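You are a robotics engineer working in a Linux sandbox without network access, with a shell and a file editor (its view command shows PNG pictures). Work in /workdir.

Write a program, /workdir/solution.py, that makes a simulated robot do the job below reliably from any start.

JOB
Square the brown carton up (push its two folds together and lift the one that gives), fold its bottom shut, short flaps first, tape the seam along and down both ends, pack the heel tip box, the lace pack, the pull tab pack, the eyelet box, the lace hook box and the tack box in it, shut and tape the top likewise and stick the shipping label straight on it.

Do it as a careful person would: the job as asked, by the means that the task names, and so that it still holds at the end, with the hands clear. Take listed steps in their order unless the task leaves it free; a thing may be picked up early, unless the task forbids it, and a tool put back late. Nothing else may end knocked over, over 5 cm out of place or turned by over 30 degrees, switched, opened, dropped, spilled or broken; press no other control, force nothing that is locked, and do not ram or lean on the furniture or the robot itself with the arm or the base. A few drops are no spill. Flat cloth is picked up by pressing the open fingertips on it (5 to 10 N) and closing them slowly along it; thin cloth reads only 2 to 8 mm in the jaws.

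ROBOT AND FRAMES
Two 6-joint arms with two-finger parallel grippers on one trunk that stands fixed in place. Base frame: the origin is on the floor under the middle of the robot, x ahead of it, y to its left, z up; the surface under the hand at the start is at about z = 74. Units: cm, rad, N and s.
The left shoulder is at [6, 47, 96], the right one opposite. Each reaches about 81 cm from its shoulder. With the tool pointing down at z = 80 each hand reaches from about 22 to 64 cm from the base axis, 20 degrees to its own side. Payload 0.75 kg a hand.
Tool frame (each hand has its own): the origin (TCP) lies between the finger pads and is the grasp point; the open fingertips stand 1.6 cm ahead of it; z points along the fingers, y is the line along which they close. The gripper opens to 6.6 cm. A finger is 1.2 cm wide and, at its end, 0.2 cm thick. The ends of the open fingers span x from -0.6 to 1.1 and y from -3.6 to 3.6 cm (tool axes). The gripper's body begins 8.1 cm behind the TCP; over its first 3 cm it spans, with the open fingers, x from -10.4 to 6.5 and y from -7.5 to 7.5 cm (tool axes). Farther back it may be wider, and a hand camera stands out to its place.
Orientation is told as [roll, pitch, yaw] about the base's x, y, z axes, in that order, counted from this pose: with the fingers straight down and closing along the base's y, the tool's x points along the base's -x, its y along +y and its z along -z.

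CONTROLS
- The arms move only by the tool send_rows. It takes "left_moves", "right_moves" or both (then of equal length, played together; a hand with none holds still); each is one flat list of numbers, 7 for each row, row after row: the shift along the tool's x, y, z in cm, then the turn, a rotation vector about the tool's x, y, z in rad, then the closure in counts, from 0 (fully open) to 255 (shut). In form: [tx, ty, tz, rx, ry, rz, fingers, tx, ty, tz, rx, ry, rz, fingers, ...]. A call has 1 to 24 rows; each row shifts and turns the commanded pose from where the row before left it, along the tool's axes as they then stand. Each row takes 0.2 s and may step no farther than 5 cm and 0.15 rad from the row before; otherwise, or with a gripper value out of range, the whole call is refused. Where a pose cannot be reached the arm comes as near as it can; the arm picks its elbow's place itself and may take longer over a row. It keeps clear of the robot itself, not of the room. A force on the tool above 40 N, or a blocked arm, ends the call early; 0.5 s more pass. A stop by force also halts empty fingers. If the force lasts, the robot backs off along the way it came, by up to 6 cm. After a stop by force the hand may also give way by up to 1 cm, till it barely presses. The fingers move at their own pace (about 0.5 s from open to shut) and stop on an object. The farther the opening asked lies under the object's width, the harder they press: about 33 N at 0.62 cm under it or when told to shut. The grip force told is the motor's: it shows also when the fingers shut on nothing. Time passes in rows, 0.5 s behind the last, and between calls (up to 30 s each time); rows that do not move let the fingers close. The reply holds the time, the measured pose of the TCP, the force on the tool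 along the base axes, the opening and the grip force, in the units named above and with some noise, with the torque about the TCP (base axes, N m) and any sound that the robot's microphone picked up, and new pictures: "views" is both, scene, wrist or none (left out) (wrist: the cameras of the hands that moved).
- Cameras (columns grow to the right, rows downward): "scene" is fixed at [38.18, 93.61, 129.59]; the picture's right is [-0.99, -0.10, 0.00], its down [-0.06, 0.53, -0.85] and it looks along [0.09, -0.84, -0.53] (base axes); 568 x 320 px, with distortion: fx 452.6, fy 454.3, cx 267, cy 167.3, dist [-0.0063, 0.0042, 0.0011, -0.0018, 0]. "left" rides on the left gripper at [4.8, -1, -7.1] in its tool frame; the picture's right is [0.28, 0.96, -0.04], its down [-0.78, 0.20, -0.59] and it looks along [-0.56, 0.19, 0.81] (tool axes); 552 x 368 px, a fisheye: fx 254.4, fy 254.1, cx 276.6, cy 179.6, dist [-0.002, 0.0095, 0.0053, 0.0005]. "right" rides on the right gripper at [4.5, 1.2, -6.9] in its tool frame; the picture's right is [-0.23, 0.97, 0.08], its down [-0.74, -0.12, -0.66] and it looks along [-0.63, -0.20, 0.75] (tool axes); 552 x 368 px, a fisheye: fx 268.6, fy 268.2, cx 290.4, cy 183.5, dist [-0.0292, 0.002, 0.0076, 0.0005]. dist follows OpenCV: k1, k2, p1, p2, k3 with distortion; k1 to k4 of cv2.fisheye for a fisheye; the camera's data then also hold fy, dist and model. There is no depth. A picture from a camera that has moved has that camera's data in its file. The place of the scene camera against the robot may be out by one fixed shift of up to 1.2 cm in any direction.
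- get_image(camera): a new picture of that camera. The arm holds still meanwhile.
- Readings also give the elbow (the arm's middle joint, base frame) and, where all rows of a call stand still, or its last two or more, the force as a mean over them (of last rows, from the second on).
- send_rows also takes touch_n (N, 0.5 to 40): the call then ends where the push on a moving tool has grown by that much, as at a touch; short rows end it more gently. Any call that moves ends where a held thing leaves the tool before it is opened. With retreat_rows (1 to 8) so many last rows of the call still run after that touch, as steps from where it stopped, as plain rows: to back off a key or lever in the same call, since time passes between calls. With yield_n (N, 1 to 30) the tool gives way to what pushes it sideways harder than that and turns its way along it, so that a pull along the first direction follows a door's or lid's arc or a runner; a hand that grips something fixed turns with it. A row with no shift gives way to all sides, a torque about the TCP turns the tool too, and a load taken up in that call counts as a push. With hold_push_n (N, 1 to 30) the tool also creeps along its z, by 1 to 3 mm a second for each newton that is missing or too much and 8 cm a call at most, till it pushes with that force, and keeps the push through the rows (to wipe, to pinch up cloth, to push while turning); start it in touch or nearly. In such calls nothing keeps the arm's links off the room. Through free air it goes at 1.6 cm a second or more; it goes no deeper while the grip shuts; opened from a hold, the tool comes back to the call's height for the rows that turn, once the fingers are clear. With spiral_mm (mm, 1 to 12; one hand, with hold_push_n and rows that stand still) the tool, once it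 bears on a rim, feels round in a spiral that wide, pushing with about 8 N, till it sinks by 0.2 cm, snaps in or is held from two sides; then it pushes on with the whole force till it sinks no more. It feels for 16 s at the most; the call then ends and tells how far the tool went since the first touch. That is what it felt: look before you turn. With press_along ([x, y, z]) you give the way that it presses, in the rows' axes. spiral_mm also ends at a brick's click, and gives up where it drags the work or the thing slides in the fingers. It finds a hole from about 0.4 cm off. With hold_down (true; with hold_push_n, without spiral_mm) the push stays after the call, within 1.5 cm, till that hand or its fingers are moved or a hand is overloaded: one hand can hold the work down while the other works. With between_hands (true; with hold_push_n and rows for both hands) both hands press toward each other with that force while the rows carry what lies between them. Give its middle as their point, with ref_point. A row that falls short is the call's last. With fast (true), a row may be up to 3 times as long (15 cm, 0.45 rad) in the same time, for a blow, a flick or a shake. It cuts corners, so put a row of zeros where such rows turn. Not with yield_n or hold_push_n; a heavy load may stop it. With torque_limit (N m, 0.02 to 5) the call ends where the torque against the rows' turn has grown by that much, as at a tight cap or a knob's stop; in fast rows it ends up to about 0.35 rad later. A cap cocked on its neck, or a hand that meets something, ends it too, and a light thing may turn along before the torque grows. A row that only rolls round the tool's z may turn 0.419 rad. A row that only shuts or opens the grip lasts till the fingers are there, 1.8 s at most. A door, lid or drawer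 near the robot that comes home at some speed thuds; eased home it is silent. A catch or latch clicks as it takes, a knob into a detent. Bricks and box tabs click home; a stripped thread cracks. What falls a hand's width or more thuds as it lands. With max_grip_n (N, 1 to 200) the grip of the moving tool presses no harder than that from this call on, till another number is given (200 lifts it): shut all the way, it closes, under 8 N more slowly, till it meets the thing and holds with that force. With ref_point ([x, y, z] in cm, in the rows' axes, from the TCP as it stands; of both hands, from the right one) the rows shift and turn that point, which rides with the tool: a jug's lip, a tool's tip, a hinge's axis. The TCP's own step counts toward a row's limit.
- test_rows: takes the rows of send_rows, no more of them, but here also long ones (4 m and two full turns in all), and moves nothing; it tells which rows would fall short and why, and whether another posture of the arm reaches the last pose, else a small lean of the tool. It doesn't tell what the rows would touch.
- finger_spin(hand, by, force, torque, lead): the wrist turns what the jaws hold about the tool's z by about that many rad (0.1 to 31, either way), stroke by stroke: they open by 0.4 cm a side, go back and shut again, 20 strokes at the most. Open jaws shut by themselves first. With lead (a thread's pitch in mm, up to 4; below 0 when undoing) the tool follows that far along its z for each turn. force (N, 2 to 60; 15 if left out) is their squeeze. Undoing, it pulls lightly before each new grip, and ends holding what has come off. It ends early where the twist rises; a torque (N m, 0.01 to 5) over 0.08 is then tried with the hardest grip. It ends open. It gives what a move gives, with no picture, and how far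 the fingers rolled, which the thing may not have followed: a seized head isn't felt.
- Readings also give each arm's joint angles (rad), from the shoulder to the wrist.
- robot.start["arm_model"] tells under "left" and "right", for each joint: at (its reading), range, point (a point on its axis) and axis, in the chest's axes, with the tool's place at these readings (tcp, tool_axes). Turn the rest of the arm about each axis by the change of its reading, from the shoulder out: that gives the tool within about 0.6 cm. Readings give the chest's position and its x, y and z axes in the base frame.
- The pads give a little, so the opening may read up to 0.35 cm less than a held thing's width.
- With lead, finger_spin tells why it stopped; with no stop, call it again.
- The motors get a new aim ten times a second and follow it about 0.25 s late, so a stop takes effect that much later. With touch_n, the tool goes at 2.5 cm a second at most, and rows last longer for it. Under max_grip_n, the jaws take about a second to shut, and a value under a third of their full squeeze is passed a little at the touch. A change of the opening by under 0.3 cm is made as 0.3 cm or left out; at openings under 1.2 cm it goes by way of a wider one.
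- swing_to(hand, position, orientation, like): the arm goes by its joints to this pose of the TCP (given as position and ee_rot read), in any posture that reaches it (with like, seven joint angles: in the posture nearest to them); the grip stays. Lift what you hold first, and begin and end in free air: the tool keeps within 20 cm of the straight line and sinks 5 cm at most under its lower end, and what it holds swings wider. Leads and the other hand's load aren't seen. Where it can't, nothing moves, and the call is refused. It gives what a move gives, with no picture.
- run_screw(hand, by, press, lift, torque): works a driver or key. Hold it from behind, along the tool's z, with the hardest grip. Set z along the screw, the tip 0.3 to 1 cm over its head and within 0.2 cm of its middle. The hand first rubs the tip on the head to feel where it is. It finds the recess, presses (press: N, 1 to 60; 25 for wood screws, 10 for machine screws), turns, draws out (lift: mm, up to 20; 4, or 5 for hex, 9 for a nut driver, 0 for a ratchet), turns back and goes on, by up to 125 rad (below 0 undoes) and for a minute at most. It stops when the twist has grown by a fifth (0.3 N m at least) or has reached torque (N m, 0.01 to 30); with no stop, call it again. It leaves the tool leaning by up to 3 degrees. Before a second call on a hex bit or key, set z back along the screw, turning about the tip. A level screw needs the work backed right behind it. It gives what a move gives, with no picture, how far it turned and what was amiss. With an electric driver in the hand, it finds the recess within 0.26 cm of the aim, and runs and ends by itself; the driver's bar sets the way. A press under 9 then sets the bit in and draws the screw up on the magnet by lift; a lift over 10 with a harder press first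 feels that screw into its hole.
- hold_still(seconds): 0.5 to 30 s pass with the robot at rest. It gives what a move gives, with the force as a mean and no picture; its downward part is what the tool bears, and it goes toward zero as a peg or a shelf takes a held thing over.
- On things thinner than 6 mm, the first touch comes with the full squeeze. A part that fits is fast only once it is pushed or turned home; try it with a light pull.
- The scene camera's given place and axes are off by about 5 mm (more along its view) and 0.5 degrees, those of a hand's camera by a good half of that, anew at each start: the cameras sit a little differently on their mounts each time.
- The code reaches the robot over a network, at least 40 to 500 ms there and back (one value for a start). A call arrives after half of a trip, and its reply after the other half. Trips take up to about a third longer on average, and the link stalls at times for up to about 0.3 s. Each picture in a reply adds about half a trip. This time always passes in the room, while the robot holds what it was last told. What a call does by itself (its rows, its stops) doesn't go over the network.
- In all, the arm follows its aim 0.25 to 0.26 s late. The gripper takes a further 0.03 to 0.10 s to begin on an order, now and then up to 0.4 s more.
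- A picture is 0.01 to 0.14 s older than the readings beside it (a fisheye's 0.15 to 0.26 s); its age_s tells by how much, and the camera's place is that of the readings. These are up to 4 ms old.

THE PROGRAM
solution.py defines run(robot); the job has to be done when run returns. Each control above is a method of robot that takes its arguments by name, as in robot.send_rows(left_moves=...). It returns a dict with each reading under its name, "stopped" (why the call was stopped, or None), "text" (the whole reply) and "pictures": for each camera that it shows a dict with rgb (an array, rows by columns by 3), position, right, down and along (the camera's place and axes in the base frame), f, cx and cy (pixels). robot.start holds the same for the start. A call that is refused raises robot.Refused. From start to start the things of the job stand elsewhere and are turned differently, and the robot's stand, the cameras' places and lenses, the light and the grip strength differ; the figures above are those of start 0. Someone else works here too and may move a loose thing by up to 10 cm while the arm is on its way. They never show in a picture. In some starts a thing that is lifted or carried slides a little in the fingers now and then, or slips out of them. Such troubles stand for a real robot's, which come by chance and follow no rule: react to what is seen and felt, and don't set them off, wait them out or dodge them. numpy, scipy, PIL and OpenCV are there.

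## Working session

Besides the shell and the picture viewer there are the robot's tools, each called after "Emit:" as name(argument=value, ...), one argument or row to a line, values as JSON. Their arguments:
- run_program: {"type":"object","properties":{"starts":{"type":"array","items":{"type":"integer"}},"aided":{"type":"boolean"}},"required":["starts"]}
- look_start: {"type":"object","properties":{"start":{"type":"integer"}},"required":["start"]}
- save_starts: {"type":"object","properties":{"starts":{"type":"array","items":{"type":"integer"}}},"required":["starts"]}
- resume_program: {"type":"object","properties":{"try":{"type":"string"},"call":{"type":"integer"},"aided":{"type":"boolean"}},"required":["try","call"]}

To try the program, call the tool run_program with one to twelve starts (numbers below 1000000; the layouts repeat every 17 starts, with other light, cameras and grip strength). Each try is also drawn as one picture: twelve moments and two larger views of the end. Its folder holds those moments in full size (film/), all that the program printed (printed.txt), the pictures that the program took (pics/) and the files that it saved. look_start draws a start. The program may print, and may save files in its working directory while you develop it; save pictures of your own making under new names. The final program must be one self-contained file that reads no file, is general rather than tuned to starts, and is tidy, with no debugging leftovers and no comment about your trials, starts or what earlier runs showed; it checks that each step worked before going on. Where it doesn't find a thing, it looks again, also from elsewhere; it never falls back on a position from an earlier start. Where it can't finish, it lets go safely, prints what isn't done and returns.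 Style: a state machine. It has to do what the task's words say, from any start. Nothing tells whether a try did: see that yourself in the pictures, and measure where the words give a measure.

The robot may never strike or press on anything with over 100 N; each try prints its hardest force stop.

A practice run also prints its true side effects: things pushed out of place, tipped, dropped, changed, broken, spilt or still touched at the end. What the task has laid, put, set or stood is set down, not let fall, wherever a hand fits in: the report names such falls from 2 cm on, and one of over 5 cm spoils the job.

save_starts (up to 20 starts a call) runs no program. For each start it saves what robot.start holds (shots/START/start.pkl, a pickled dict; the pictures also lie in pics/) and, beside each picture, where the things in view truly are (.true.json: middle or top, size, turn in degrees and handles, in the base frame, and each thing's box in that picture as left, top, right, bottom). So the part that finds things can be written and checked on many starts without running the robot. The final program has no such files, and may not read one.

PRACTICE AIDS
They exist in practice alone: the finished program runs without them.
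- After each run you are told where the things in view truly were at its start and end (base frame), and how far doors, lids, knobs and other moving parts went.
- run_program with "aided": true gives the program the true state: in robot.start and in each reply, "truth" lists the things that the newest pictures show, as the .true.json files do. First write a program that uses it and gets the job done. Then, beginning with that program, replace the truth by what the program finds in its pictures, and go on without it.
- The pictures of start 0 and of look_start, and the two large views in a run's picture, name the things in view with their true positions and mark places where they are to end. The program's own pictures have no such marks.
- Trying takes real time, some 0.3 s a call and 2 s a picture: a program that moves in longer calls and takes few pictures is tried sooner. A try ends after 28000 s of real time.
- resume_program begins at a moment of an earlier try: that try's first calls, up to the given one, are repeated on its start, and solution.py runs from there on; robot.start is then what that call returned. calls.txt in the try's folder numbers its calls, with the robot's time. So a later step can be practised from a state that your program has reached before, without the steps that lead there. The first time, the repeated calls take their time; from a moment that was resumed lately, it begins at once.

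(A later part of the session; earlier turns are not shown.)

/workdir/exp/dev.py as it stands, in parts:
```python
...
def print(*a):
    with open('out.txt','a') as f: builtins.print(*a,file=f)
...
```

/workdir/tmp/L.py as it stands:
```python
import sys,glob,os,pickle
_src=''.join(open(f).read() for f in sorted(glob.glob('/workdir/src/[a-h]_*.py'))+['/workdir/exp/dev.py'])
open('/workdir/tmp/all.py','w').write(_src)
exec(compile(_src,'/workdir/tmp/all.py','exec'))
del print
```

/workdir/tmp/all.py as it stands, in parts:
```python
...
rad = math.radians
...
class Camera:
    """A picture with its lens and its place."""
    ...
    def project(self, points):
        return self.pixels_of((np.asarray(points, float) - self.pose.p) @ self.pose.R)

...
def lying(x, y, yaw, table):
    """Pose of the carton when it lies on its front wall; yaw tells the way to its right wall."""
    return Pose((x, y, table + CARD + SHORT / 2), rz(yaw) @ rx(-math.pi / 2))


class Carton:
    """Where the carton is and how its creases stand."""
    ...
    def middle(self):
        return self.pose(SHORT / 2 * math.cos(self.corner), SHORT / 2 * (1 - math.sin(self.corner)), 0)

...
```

Emit:
run_program(
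  starts=[12,13,14,15,16],
  aided=true,
)

```text
start 12: the program ran to its end; ended at 132 s after 75 calls; force stops 0; side effects: none; picture: runs/071_start12/film.png
truly, at the start (base frame, cm): brown carton middle [47.1, 0.9, 74.8], turned -94.0 degrees; heel tip box middle [43.1, 27.5, 76.9], turned -12.0 degrees; brown carton inside top [42.6, 1.2, 83.5], turned -94.0 degrees; lace pack middle [34.2, 27.8, 76.4], turned 69.0 degrees; pull tab pack middle [42.8, 36.8, 76.2], turned -8.0 degrees; eyelet box middle [50.9, 26.2, 76.7], turned -104.0 degrees; lace hook box middle [32.5, 39.4, 76.7], turned 96.0 degrees; tack box middle [51.8, 37.4, 76.6], turned -81.0 degrees; shipping label middle [68.3, -42.4, 82.1], turned -87.0 degrees; brown carton back bottom flap middle [36.7, -15.5, 75.8], turned to 0.0 degrees (shut 90.0, open 0.0); brown carton front bottom flap middle [37.7, 1.5, 74.8], turned to 0.0 degrees (shut 90.0, open 0.0); brown carton left bottom flap middle [38.3, 5.0, 75.5], turned to 0.0 degrees (shut 90.0, open 0.0); brown carton right bottom flap middle [36.8, -19.0, 75.1], turned to -0.0 degrees (shut 90.0, open 0.0); brown carton back wall middle [46.0, -16.1, 75.8], turned to 178.0 degrees (shut 90.0, open 0.0); spares board middle [42.8, 33.2, 74.9], turned 93.0 degrees; brown carton left wall middle [47.3, 4.4, 75.5], turned to 2.0 degrees (shut 90.0, open 0.0)
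truly, at the end (base frame, cm): brown carton middle [47.1, 0.9, 74.8], turned -94.0 degrees; heel tip box middle [43.1, 27.5, 76.9], turned -12.0 degrees; brown carton inside top [42.6, 1.2, 83.5], turned -94.0 degrees; lace pack middle [34.2, 27.8, 76.4], turned 69.0 degrees; pull tab pack middle [42.8, 36.8, 76.2], turned -8.0 degrees; eyelet box middle [50.9, 26.2, 76.7], turned -104.0 degrees; lace hook box middle [32.5, 39.4, 76.7], turned 96.0 degrees; tack box middle [51.8, 37.4, 76.6], turned -81.0 degrees; shipping label middle [68.3, -42.4, 82.1], turned -87.0 degrees; red tape gun middle [45.7, -43.6, 77.5], turned 41.0 degrees; spares board middle [42.8, 33.2, 74.9], turned 93.0 degrees; label feeder middle [70.9, -42.3, 78.4], turned -87.0 degrees; brown carton right top flap middle [54.8, -20.1, 75.1], turned to -0.0 degrees (shut 90.0, open 0.0); brown carton right wall middle [45.8, -19.6, 75.1], turned to 2.0 degrees (shut 90.0, open 0.0); brown carton back top flap middle [55.4, -16.6, 75.8], turned to 0.0 degrees (shut 90.0, open 0.0); brown carton back wall middle [46.0, -16.1, 75.8], turned to 178.0 degrees (shut 90.0, open 0.0)
truly, parts that move: brown carton back bottom flap turns from 90 (shut) to 0 (open) degrees: 0 at the start, 0 to 0 on the way, 0 at the end; brown carton front bottom flap turns from 90 (shut) to 0 (open) degrees: 0 at the start, 0 to 0 on the way, 0 at the end; brown carton left bottom flap turns from 90 (shut) to 0 (open) degrees: 0 at the start, 0 to 0 on the way, 0 at the end; brown carton right bottom flap turns from 90 (shut) to 0 (open) degrees: -0 at the start, -0 to -0 on the way, -0 at the end; brown carton back wall turns from 90 (shut) to 0 (open) degrees: 178 at the start, 178 to 178 on the way, 178 at the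 end; brown carton left wall turns from 90 (shut) to 0 (open) degrees: 2 at the start, 2 to 2 on the way, 2 at the end; brown carton right wall turns from 90 (shut) to 0 (open) degrees: 2 at the start, 2 to 2 on the way, 2 at the end; brown carton right top flap turns from 90 (shut) to 0 (open) degrees: -0 at the start, -0 to -0 on the way, -0 at the end

start 13: the program ran to its end; ended at 136 s after 77 calls; force stops 0; side effects: none; picture: runs/071_start13/film.png
truly, at the start (base frame, cm): brown carton middle [45.1, -5.6, 74.0], turned -83.0 degrees; heel tip box middle [63.5, 26.7, 76.2], turned 121.0 degrees; brown carton inside top [40.7, -6.2, 82.7], turned -83.0 degrees; lace pack middle [54.1, 24.4, 75.7], turned -168.0 degrees; pull tab pack middle [66.5, 17.9, 75.5], turned 22.0 degrees; eyelet box middle [53.6, 32.2, 75.9], turned -72.0 degrees; lace hook box middle [63.0, 35.4, 75.9], turned -180.0 degrees; tack box middle [57.0, 17.9, 75.8], turned 57.0 degrees; shipping label middle [70.2, -44.2, 81.3], turned -103.0 degrees; brown carton left wall middle [44.6, -2.1, 74.7], turned to 2.0 degrees (shut 90.0, open 0.0); brown carton left bottom flap middle [35.7, -3.3, 74.7], turned to 0.0 degrees (shut 90.0, open 0.0); brown carton left top flap middle [53.6, -0.9, 74.7], turned to 0.0 degrees (shut 90.0, open 0.0); spares board middle [59.0, 25.8, 74.1], turned -164.0 degrees; brown carton front bottom flap middle [35.8, -6.8, 74.0], turned to 0.0 degrees (shut 90.0, open 0.0); brown carton front top flap middle [54.4, -4.4, 74.0], turned to 0.0 degrees (shut 90.0, open 0.0); brown carton back bottom flap middle [38.0, -23.6, 75.0], turned to 0.0 degrees (shut 90.0, open 0.0)
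truly, at the end (base frame, cm): brown carton middle [45.1, -5.6, 74.0], turned -83.0 degrees; heel tip box middle [63.5, 26.7, 76.2], turned 121.0 degrees; brown carton inside top [40.7, -6.2, 82.7], turned -83.0 degrees; lace pack middle [54.1, 24.4, 75.7], turned -168.0 degrees; pull tab pack middle [66.5, 17.9, 75.5], turned 22.0 degrees; eyelet box middle [53.6, 32.2, 75.9], turned -72.0 degrees; lace hook box middle [63.0, 35.4, 75.9], turned -180.0 degrees; tack box middle [57.0, 17.9, 75.8], turned 57.0 degrees; shipping label middle [70.2, -44.2, 81.3], turned -103.0 degrees; red tape gun middle [44.4, -44.8, 76.7], turned -12.0 degrees; spares board middle [59.0, 25.8, 74.1], turned -164.0 degrees; brown carton back wall middle [47.3, -22.4, 75.0], turned to 178.0 degrees (shut 90.0, open 0.0); brown carton right bottom flap middle [38.8, -27.1, 74.3], turned to -0.0 degrees (shut 90.0, open 0.0); brown carton back top flap middle [56.6, -21.2, 75.0], turned to 0.0 degrees (shut 90.0, open 0.0); label feeder middle [72.8, -44.7, 77.6], turned -103.0 degrees; brown carton back bottom flap middle [38.0, -23.6, 75.0], turned to 0.0 degrees (shut 90.0, open 0.0)
truly, parts that move: brown carton left wall turns from 90 (shut) to 0 (open) degrees: 2 at the start, 2 to 2 on the way, 2 at the end; brown carton left bottom flap turns from 90 (shut) to 0 (open) degrees: 0 at the start, 0 to 0 on the way, 0 at the end; brown carton left top flap turns from 90 (shut) to 0 (open) degrees: 0 at the start, 0 to 0 on the way, 0 at the end; brown carton front bottom flap turns from 90 (shut) to 0 (open) degrees: 0 at the start, 0 to 0 on the way, 0 at the end; brown carton front top flap turns from 90 (shut) to 0 (open) degrees: 0 at the start, 0 to 0 on the way, 0 at the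 end; brown carton back bottom flap turns from 90 (shut) to 0 (open) degrees: 0 at the start, 0 to 0 on the way, 0 at the end; brown carton back wall turns from 90 (shut) to 0 (open) degrees: 178 at the start, 178 to 178 on the way, 178 at the end; brown carton back top flap turns from 90 (shut) to 0 (open) degrees: 0 at the start, 0 to 0 on the way, 0 at the end

start 14: the program ran to its end; ended at 163 s after 75 calls; force stops 0; side effects: none; picture: runs/071_start14/film.png
truly, at the start (base frame, cm): brown carton middle [49.0, 7.5, 75.2], turned -95.0 degrees; heel tip box middle [72.4, 39.5, 77.3], turned 10.0 degrees; brown carton inside top [44.6, 7.9, 83.8], turned -95.0 degrees; lace pack middle [62.4, 37.3, 76.9], turned 5.0 degrees; pull tab pack middle [71.8, 31.0, 76.7], turned 82.0 degrees; eyelet box middle [73.1, 47.6, 77.1], turned 158.0 degrees; lace hook box middle [64.3, 47.5, 77.1], turned 70.0 degrees; tack box middle [64.3, 30.8, 77.0], turned -91.0 degrees; shipping label middle [74.9, -35.8, 82.5], turned -98.0 degrees; brown carton back bottom flap middle [38.1, -8.6, 76.1], turned to 0.0 degrees (shut 90.0, open 0.0); brown carton front bottom flap middle [39.7, 8.4, 75.2], turned to 0.0 degrees (shut 90.0, open 0.0); brown carton back wall middle [47.5, -9.4, 76.1], turned to 178.0 degrees (shut 90.0, open 0.0); brown carton left bottom flap middle [40.4, 11.8, 75.8], turned to 0.0 degrees (shut 90.0, open 0.0); brown carton left wall middle [49.3, 11.0, 75.8], turned to 2.0 degrees (shut 90.0, open 0.0); brown carton back top flap middle [56.8, -10.3, 76.1], turned to 0.0 degrees (shut 90.0, open 0.0); brown carton front top flap middle [58.4, 6.7, 75.2], turned to 0.0 degrees (shut 90.0, open 0.0)
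truly, at the end (base frame, cm): brown carton middle [49.0, 7.5, 75.2], turned -95.0 degrees; heel tip box middle [72.4, 39.5, 77.3], turned 10.0 degrees; brown carton inside top [44.6, 7.9, 83.8], turned -95.0 degrees; lace pack middle [62.4, 37.3, 76.9], turned 5.0 degrees; pull tab pack middle [71.8, 31.0, 76.7], turned 82.0 degrees; eyelet box middle [73.1, 47.6, 77.1], turned 158.0 degrees; lace hook box middle [64.3, 47.5, 77.1], turned 70.0 degrees; tack box middle [64.3, 30.8, 77.0], turned -91.0 degrees; shipping label middle [74.9, -35.8, 82.5], turned -98.0 degrees; red tape gun middle [49.7, -29.8, 77.9], turned -19.0 degrees; brown carton right top flap middle [56.1, -13.7, 75.5], turned to -0.0 degrees (shut 90.0, open 0.0); brown carton right wall middle [47.2, -12.9, 75.5], turned to 2.0 degrees (shut 90.0, open 0.0); brown carton back top flap middle [56.8, -10.3, 76.1], turned to 0.0 degrees (shut 90.0, open 0.0); spares board middle [68.0, 39.7, 75.3], turned -178.0 degrees; label feeder middle [77.5, -36.1, 78.7], turned -98.0 degrees; brown carton back wall middle [47.5, -9.4, 76.1], turned to 178.0 degrees (shut 90.0, open 0.0)
truly, parts that move: brown carton back bottom flap turns from 90 (shut) to 0 (open) degrees: 0 at the start, 0 to 0 on the way, 0 at the end; brown carton front bottom flap turns from 90 (shut) to 0 (open) degrees: 0 at the start, 0 to 0 on the way, 0 at the end; brown carton back wall turns from 90 (shut) to 0 (open) degrees: 178 at the start, 178 to 178 on the way, 178 at the end; brown carton left bottom flap turns from 90 (shut) to 0 (open) degrees: 0 at the start, 0 to 0 on the way, 0 at the end; brown carton left wall turns from 90 (shut) to 0 (open) degrees: 2 at the start, 2 to 2 on the way, 2 at the end; brown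 carton back top flap turns from 90 (shut) to 0 (open) degrees: 0 at the start, 0 to 0 on the way, 0 at the end; brown carton front top flap turns from 90 (shut) to 0 (open) degrees: 0 at the start, 0 to 0 on the way, 0 at the end; brown carton right bottom flap turns from 90 (shut) to 0 (open) degrees: -0 at the start, -0 to -0 on the way, -0 at the end

start 15: the program ran to its end; ended at 147 s after 76 calls; force stops 0; side effects: none; picture: runs/071_start15/film.png
truly, at the start (base frame, cm): brown carton middle [45.4, 10.3, 75.0], turned -93.0 degrees; heel tip box middle [39.8, 33.0, 77.1], turned 164.0 degrees; brown carton inside top [41.0, 10.5, 83.7], turned -93.0 degrees; lace pack middle [40.8, 41.2, 76.6], turned -46.0 degrees; pull tab pack middle [31.5, 30.6, 76.5], turned 118.0 degrees; eyelet box middle [47.3, 44.3, 76.9], turned -68.0 degrees; lace hook box middle [29.9, 43.9, 76.9], turned -91.0 degrees; tack box middle [47.6, 30.9, 76.8], turned 155.0 degrees; shipping label middle [72.8, -21.8, 82.4], turned -86.0 degrees; brown carton back bottom flap middle [35.2, -6.2, 76.0], turned to 0.0 degrees (shut 90.0, open 0.0); brown carton front bottom flap middle [36.1, 10.7, 75.0], turned to 0.0 degrees (shut 90.0, open 0.0); brown carton left bottom flap middle [36.6, 14.2, 75.7], turned to 0.0 degrees (shut 90.0, open 0.0); brown carton right bottom flap middle [35.4, -9.8, 75.3], turned to -0.0 degrees (shut 90.0, open 0.0); brown carton back wall middle [44.6, -6.7, 76.0], turned to 178.0 degrees (shut 90.0, open 0.0); brown carton left wall middle [45.6, 13.8, 75.7], turned to 2.0 degrees (shut 90.0, open 0.0); spares board middle [39.4, 37.7, 75.2], turned 94.0 degrees
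truly, at the end (base frame, cm): brown carton middle [45.4, 10.3, 75.0], turned -93.0 degrees; heel tip box middle [39.8, 33.0, 77.1], turned 164.0 degrees; brown carton inside top [41.0, 10.5, 83.7], turned -93.0 degrees; lace pack middle [40.8, 41.2, 76.6], turned -46.0 degrees; pull tab pack middle [31.5, 30.6, 76.5], turned 118.0 degrees; eyelet box middle [47.3, 44.3, 76.9], turned -68.0 degrees; lace hook box middle [29.9, 43.9, 76.9], turned -91.0 degrees; tack box middle [47.6, 30.9, 76.8], turned 155.0 degrees; shipping label middle [72.8, -21.8, 82.4], turned -86.0 degrees; red tape gun middle [48.2, -28.7, 77.8], turned 25.0 degrees; spares board middle [39.4, 37.7, 75.2], turned 94.0 degrees; brown carton right top flap middle [53.4, -10.7, 75.3], turned to -0.0 degrees (shut 90.0, open 0.0); brown carton back top flap middle [53.9, -7.2, 76.0], turned to 0.0 degrees (shut 90.0, open 0.0); brown carton right wall middle [44.4, -10.2, 75.3], turned to 2.0 degrees (shut 90.0, open 0.0); brown carton back wall middle [44.6, -6.7, 76.0], turned to 178.0 degrees (shut 90.0, open 0.0); label feeder middle [75.3, -21.6, 78.6], turned -86.0 degrees
truly, parts that move: brown carton back bottom flap turns from 90 (shut) to 0 (open) degrees: 0 at the start, 0 to 0 on the way, 0 at the end; brown carton front bottom flap turns from 90 (shut) to 0 (open) degrees: 0 at the start, 0 to 0 on the way, 0 at the end; brown carton left bottom flap turns from 90 (shut) to 0 (open) degrees: 0 at the start, 0 to 0 on the way, 0 at the end; brown carton right bottom flap turns from 90 (shut) to 0 (open) degrees: -0 at the start, -0 to -0 on the way, -0 at the end; brown carton back wall turns from 90 (shut) to 0 (open) degrees: 178 at the start, 178 to 178 on the way, 178 at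 the end; brown carton left wall turns from 90 (shut) to 0 (open) degrees: 2 at the start, 2 to 2 on the way, 2 at the end; brown carton left top flap turns from 90 (shut) to 0 (open) degrees: 0 at the start, 0 to 0 on the way, 0 at the end; brown carton front top flap turns from 90 (shut) to 0 (open) degrees: 0 at the start, 0 to 0 on the way, 0 at the end

start 16: the program ran to its end; ended at 137 s after 76 calls; force stops 0; side effects: none; picture: runs/071_start16/film.png
truly, at the start (base frame, cm): brown carton middle [37.3, -1.6, 73.6], turned -81.0 degrees; heel tip box middle [35.4, 32.1, 75.7], turned 63.0 degrees; brown carton inside top [32.9, -2.3, 82.3], turned -81.0 degrees; lace pack middle [45.6, 39.3, 75.2], turned -150.0 degrees; pull tab pack middle [30.6, 39.6, 75.1], turned -78.0 degrees; eyelet box middle [41.4, 44.7, 75.5], turned 156.0 degrees; lace hook box middle [41.0, 25.3, 75.5], turned 17.0 degrees; tack box middle [49.3, 32.0, 75.4], turned 76.0 degrees; shipping label middle [73.3, -35.5, 80.9], turned -85.0 degrees; spares board middle [40.3, 35.7, 73.7], turned 28.0 degrees; brown carton left bottom flap middle [27.9, 0.5, 74.3], turned to 0.0 degrees (shut 90.0, open 0.0); brown carton front bottom flap middle [28.0, -3.0, 73.6], turned to 0.0 degrees (shut 90.0, open 0.0); brown carton left wall middle [36.7, 1.9, 74.3], turned to 2.0 degrees (shut 90.0, open 0.0); brown carton back bottom flap middle [30.6, -19.8, 74.6], turned to 0.0 degrees (shut 90.0, open 0.0); brown carton back wall middle [39.9, -18.4, 74.6], turned to 178.0 degrees (shut 90.0, open 0.0); brown carton left top flap middle [45.6, 3.3, 74.3], turned to 0.0 degrees (shut 90.0, open 0.0)
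truly, at the end (base frame, cm): heel tip box middle [35.4, 32.1, 75.7], turned 63.0 degrees; lace pack middle [45.6, 39.3, 75.2], turned -150.0 degrees; pull tab pack middle [30.6, 39.6, 75.1], turned -78.0 degrees; eyelet box middle [41.4, 44.7, 75.5], turned 156.0 degrees; lace hook box middle [41.0, 25.3, 75.5], turned 17.0 degrees; tack box middle [49.3, 32.0, 75.4], turned 76.0 degrees; shipping label middle [73.3, -35.5, 80.9], turned -85.0 degrees; red tape gun middle [49.6, -38.2, 76.3], turned 7.0 degrees; spares board middle [40.3, 35.7, 73.7], turned 28.0 degrees; brown carton right top flap middle [49.3, -20.5, 73.9], turned to -0.0 degrees (shut 90.0, open 0.0); label feeder middle [75.9, -35.2, 77.2], turned -85.0 degrees; brown carton right wall middle [40.4, -21.9, 73.9], turned to 2.0 degrees (shut 90.0, open 0.0); brown carton back top flap middle [49.2, -16.9, 74.6], turned to 0.0 degrees (shut 90.0, open 0.0); brown carton back wall middle [39.9, -18.4, 74.6], turned to 178.0 degrees (shut 90.0, open 0.0); brown carton right bottom flap middle [31.6, -23.2, 73.9], turned to -0.0 degrees (shut 90.0, open 0.0); brown carton back bottom flap middle [30.6, -19.8, 74.6], turned to 0.0 degrees (shut 90.0, open 0.0)
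truly, parts that move: brown carton left bottom flap turns from 90 (shut) to 0 (open) degrees: 0 at the start, 0 to 0 on the way, 0 at the end; brown carton front bottom flap turns from 90 (shut) to 0 (open) degrees: 0 at the start, 0 to 0 on the way, 0 at the end; brown carton left wall turns from 90 (shut) to 0 (open) degrees: 2 at the start, 2 to 2 on the way, 2 at the end; brown carton back bottom flap turns from 90 (shut) to 0 (open) degrees: 0 at the start, 0 to 0 on the way, 0 at the end; brown carton back wall turns from 90 (shut) to 0 (open) degrees: 178 at the start, 178 to 178 on the way, 178 at the end; brown carton left top flap turns from 90 (shut) to 0 (open) degrees: 0 at the start, 0 to 0 on the way, 0 at the end; brown carton right bottom flap turns from 90 (shut) to 0 (open) degrees: -0 at the start, -0 to -0 on the way, -0 at the end; brown carton right wall turns from 90 (shut) to 0 (open) degrees: 2 at the start, 2 to 2 on the way, 2 at the end
```

```bash
cd /workdir; grep -E "FAIL|TXT" runs/07[01]_*/out.txt | cut -c1-200 | head -20
```

```text
(no output)
```

```bash
cd /workdir/tmp && cat >> L.py <<'E'
def survey_dir(k): return '/workdir/runs/07%d_start%d'%(k>11,k)
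def load_pics(d):
    P=pickle.load(open(d+'/pics.pkl','rb')); T={}
    for p in P:
        for t in p['truth'] or (): T.setdefault(t['name'],t)
    return P,T
def montage(I,cols,out='/workdir/tmp/m.png',s=1.0):
    I=[cv2.resize(np.ascontiguousarray(i),None,fx=s,fy=s,interpolation=cv2.INTER_AREA if s<1 else cv2.INTER_CUBIC) for i in I]; h=max(i.shape[0] for i in I); w=max(i.shape[1] for i in I)
    M=np.zeros((h*((len(I)-1)//cols+1),w*cols,3),np.uint8)
    for k,i in enumerate(I): M[k//cols*h:k//cols*h+i.shape[0],k%cols*w:k%cols*w+i.shape[1]]=i if i.ndim==3 else i[...,None]
    cv2.imwrite(out,M[...,::-1])
E
cat > q.py <<'E'
from L import *
lay={}
for k in range(17):
    P,T=load_pics(survey_dir(k)); lay[k]=T; c=T['brown carton']; C=Carton(lying(*c['centre'][:2],rad(c['yaw']),c['foot_top_z'][0]),rad(2)); o=[]
    for name,idx in(('scene',[30]),('left',range(12,21)),('right',range(21,30))):
        r=[]
        for i in idx:
            assert P[i]['cam']==name
            v=Camera(P[i]['data']); u,w=v.project(C.middle()).astype(int); m=np.median(v.rgb[w-6:w+6,u-6:u+6].reshape(-1,3),0); r.append((math.log(m[0]/m[1]),math.log(m[2]/m[1]),m[1]))
        r=np.array(r); o.append('%5.2f %5.2f G%3d-%3d |'%(*np.median(r,0)[:2],r[:,2].min(),r[:,2].max()))
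    print(k,*o)
pickle.dump(lay,open('layouts.pkl','wb'))
print(lay[0]['label feeder'],lay[5]['label feeder']['size'],lay[0]['red tape gun'],lay[5]['red tape gun']['size'],[lay[k]['spares board']['size'] for k in(0,1,2)])
for n in ['heel tip box','lace pack','pull tab pack','eyelet box','lace hook box','tack box']:
    S=np.array([lay[k][n]['size'] for k in lay]); print(n,S.mean(0),(S/S[:,:1]).std(0),S.min(0),S.max(0))
P,T=load_pics(survey_dir(9)); Q,T=load_pics(survey_dir(5))
montage([P[i]['data']['rgb'] for i in(6,8,14,31)]+[Q[i]['data']['rgb'] for i in(9,32,34,35)],4,s=.7)
E
python3 q.py
```

```text
0  0.12 -0.30 G123-123 |  0.05 -0.27 G129-154 |  0.14 -0.33 G112-134 |
1  0.19 -0.30 G126-126 |  0.17 -0.38 G131-172 |  0.16 -0.32 G138-153 |
2  0.20 -0.28 G120-120 |  0.19 -0.24 G138-171 |  0.13 -0.16 G124-152 |
3  0.16 -0.42 G164-164 |  0.26 -0.41 G125-154 |  0.24 -0.42 G138-176 |
4  0.14 -0.36 G122-122 |  0.15 -0.35 G115-153 |  0.29 -0.33 G127-146 |
5  0.24 -0.37 G103-103 |  0.14 -0.33 G150-185 |  0.15 -0.32 G140-157 |
6  0.15 -0.20 G162-162 |  0.26 -0.30 G122-171 |  0.11 -0.23 G140-161 |
7  0.14 -0.29 G166-166 |  0.12 -0.41 G133-169 |  0.10 -0.39 G148-178 |
8  0.16 -0.32 G136-136 |  0.14 -0.24 G144-174 |  0.19 -0.28 G148-174 |
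9  0.17 -0.38 G187-187 |  0.21 -0.26 G140-173 |  0.13 -0.29 G134-185 |
10  0.12 -0.37 G124-124 |  0.21 -0.47 G122-152 |  0.09 -0.48 G129-170 |
11  0.17 -0.31 G147-147 |  0.14 -0.41 G126-176 |  0.23 -0.43 G138-172 |
12  0.13 -0.35 G111-111 |  0.15 -0.27 G136-164 |  0.24 -0.20 G123-142 |
13  0.15 -0.28 G158-158 |  0.10 -0.31 G126-148 |  0.12 -0.39 G131-181 |
14  0.10 -0.19 G158-158 |  0.14 -0.22 G153-189 |  0.24 -0.17 G155-188 |
15  0.29 -0.28 G117-117 |  0.28 -0.31 G128-165 |  0.12 -0.32 G162-184 |
16  0.18 -0.31 G123-123 |  0.12 -0.41 G112-160 |  0.14 -0.37 G133-172 |
{'name': 'label feeder', 'centre': [64.6, -42.8, 77.8], 'size': [12.0, 11.8, 7.5], 'yaw': -89.0, 'tilt': 0, 'foot_top_z': [74.0, 81.5]} [12.0, 11.8, 7.5] {'name': 'red tape gun', 'centre': [39.4, -33.4, 76.9], 'size': [30.7, 12.5, 5.8], 'yaw': -7.0, 'tilt': 0, 'foot_top_z': [74.0, 79.8], 'handles': [[29.9, -34.0, 76.9]]} [30.7, 12.5, 5.8] [[21.0, 24.4, 0.6], [20.7, 24.5, 0.6], [20.7, 25.1, 0.6]]
heel tip box [7.08 5.06 3.54] [0.   0.01 0.  ] [6.6 4.7 3.3] [7.6 5.4 3.8]
lace pack [8.59 4.03 2.52] [0. 0. 0.] [7.9 3.7 2.3] [9.2 4.3 2.7]
pull tab pack [7.58 4.03 2.23] [0.   0.01 0.  ] [7.  3.7 2. ] [8.1 4.3 2.4]
eyelet box [6.08 4.56 3.03] [0.   0.01 0.  ] [5.6 4.2 2.8] [6.5 4.9 3.2]
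lace hook box [5.56 4.56 3.03] [0.   0.01 0.01] [5.2 4.2 2.8] [5.9 4.9 3.2]
tack box [5.56 4.05 2.83] [0.   0.01 0.01] [5.2 3.8 2.6] [5.9 4.3 3. ]
```

View /workdir/tmp/m.png

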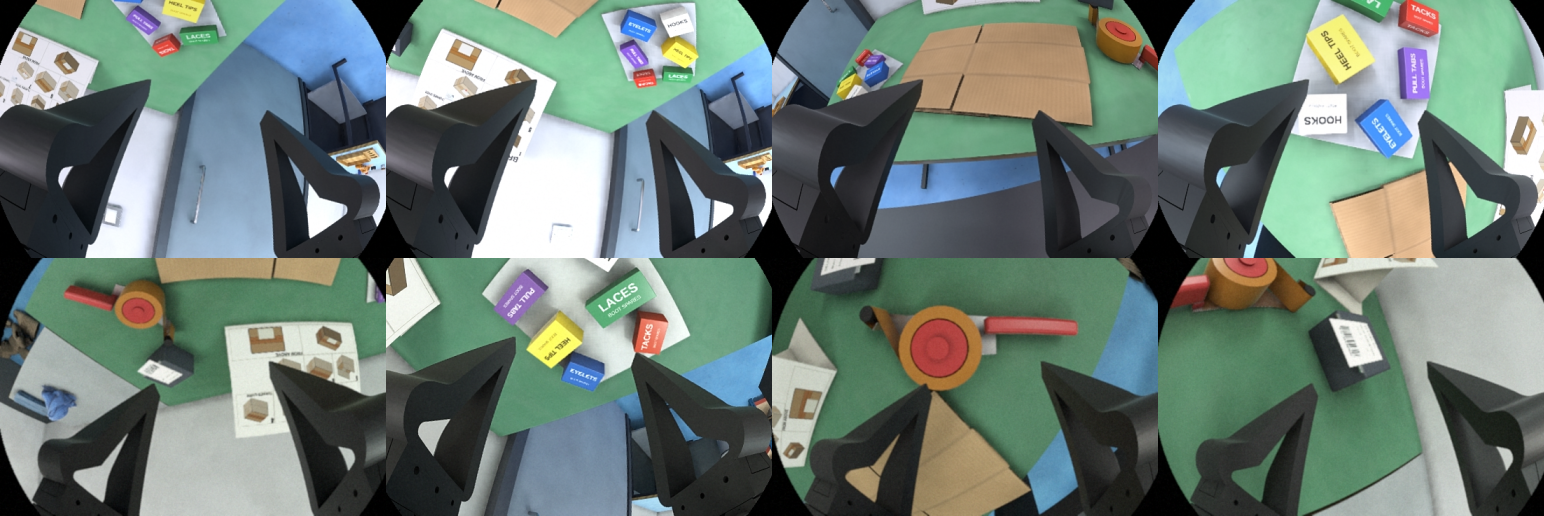

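```bash
cd /workdir && ls && ls src exp tmp | head -150 && wc -l src/*.py
```

```text
crop.sh
cv.sh
dry.py
exp
go.sh
last.sh
mk.sh
pics
runs
shots
solution.py
src
start0
tmp
v.sh
exp:
dev.py
e1.py
e2.py
e3.py
e4.py
e5.py
e6.py
e7.py
e8.py
e9.py
f1.py
f2.py
f3.py
f4.py
f5.py
f6.py
g1.py
g2.py
h1.py
k1.py
k2.py
k3.py
l1.py
l2.py
l3.py
r1.py
r2.py
r3.py
r4.py
r5.py
r6.py
s1.py
s2.py
s3.py
s4.py
s5.py
s6.py
t1.py
t2.py
t3.py
t4.py
t5.py
v1.py
x.py

src:
a_base.py
b_model.py
c_motion.py
d_plan.py
e_see.py
f_work.py
g_steps.py

tmp:
L.py
a.png
all.py
b.png
c.png
cal.pkl
cal.py
cal2.py
cal3.py
d.png
d.txt
dims.py
dry
fitload.py
lay.py
layouts.pkl
lib.py
m.png
mont.py
o1.py
o2.py
o3.py
ortho.py
p1.py
p2.py
p3.py
q.py
servo.py
servo2.py
t1.py
tipshape.py
tt.py
  230 src/a_base.py
  173 src/b_model.py
  177 src/c_motion.py
  109 src/d_plan.py
   13 src/e_see.py
  112 src/f_work.py
  250 src/g_steps.py
 1064 total
```

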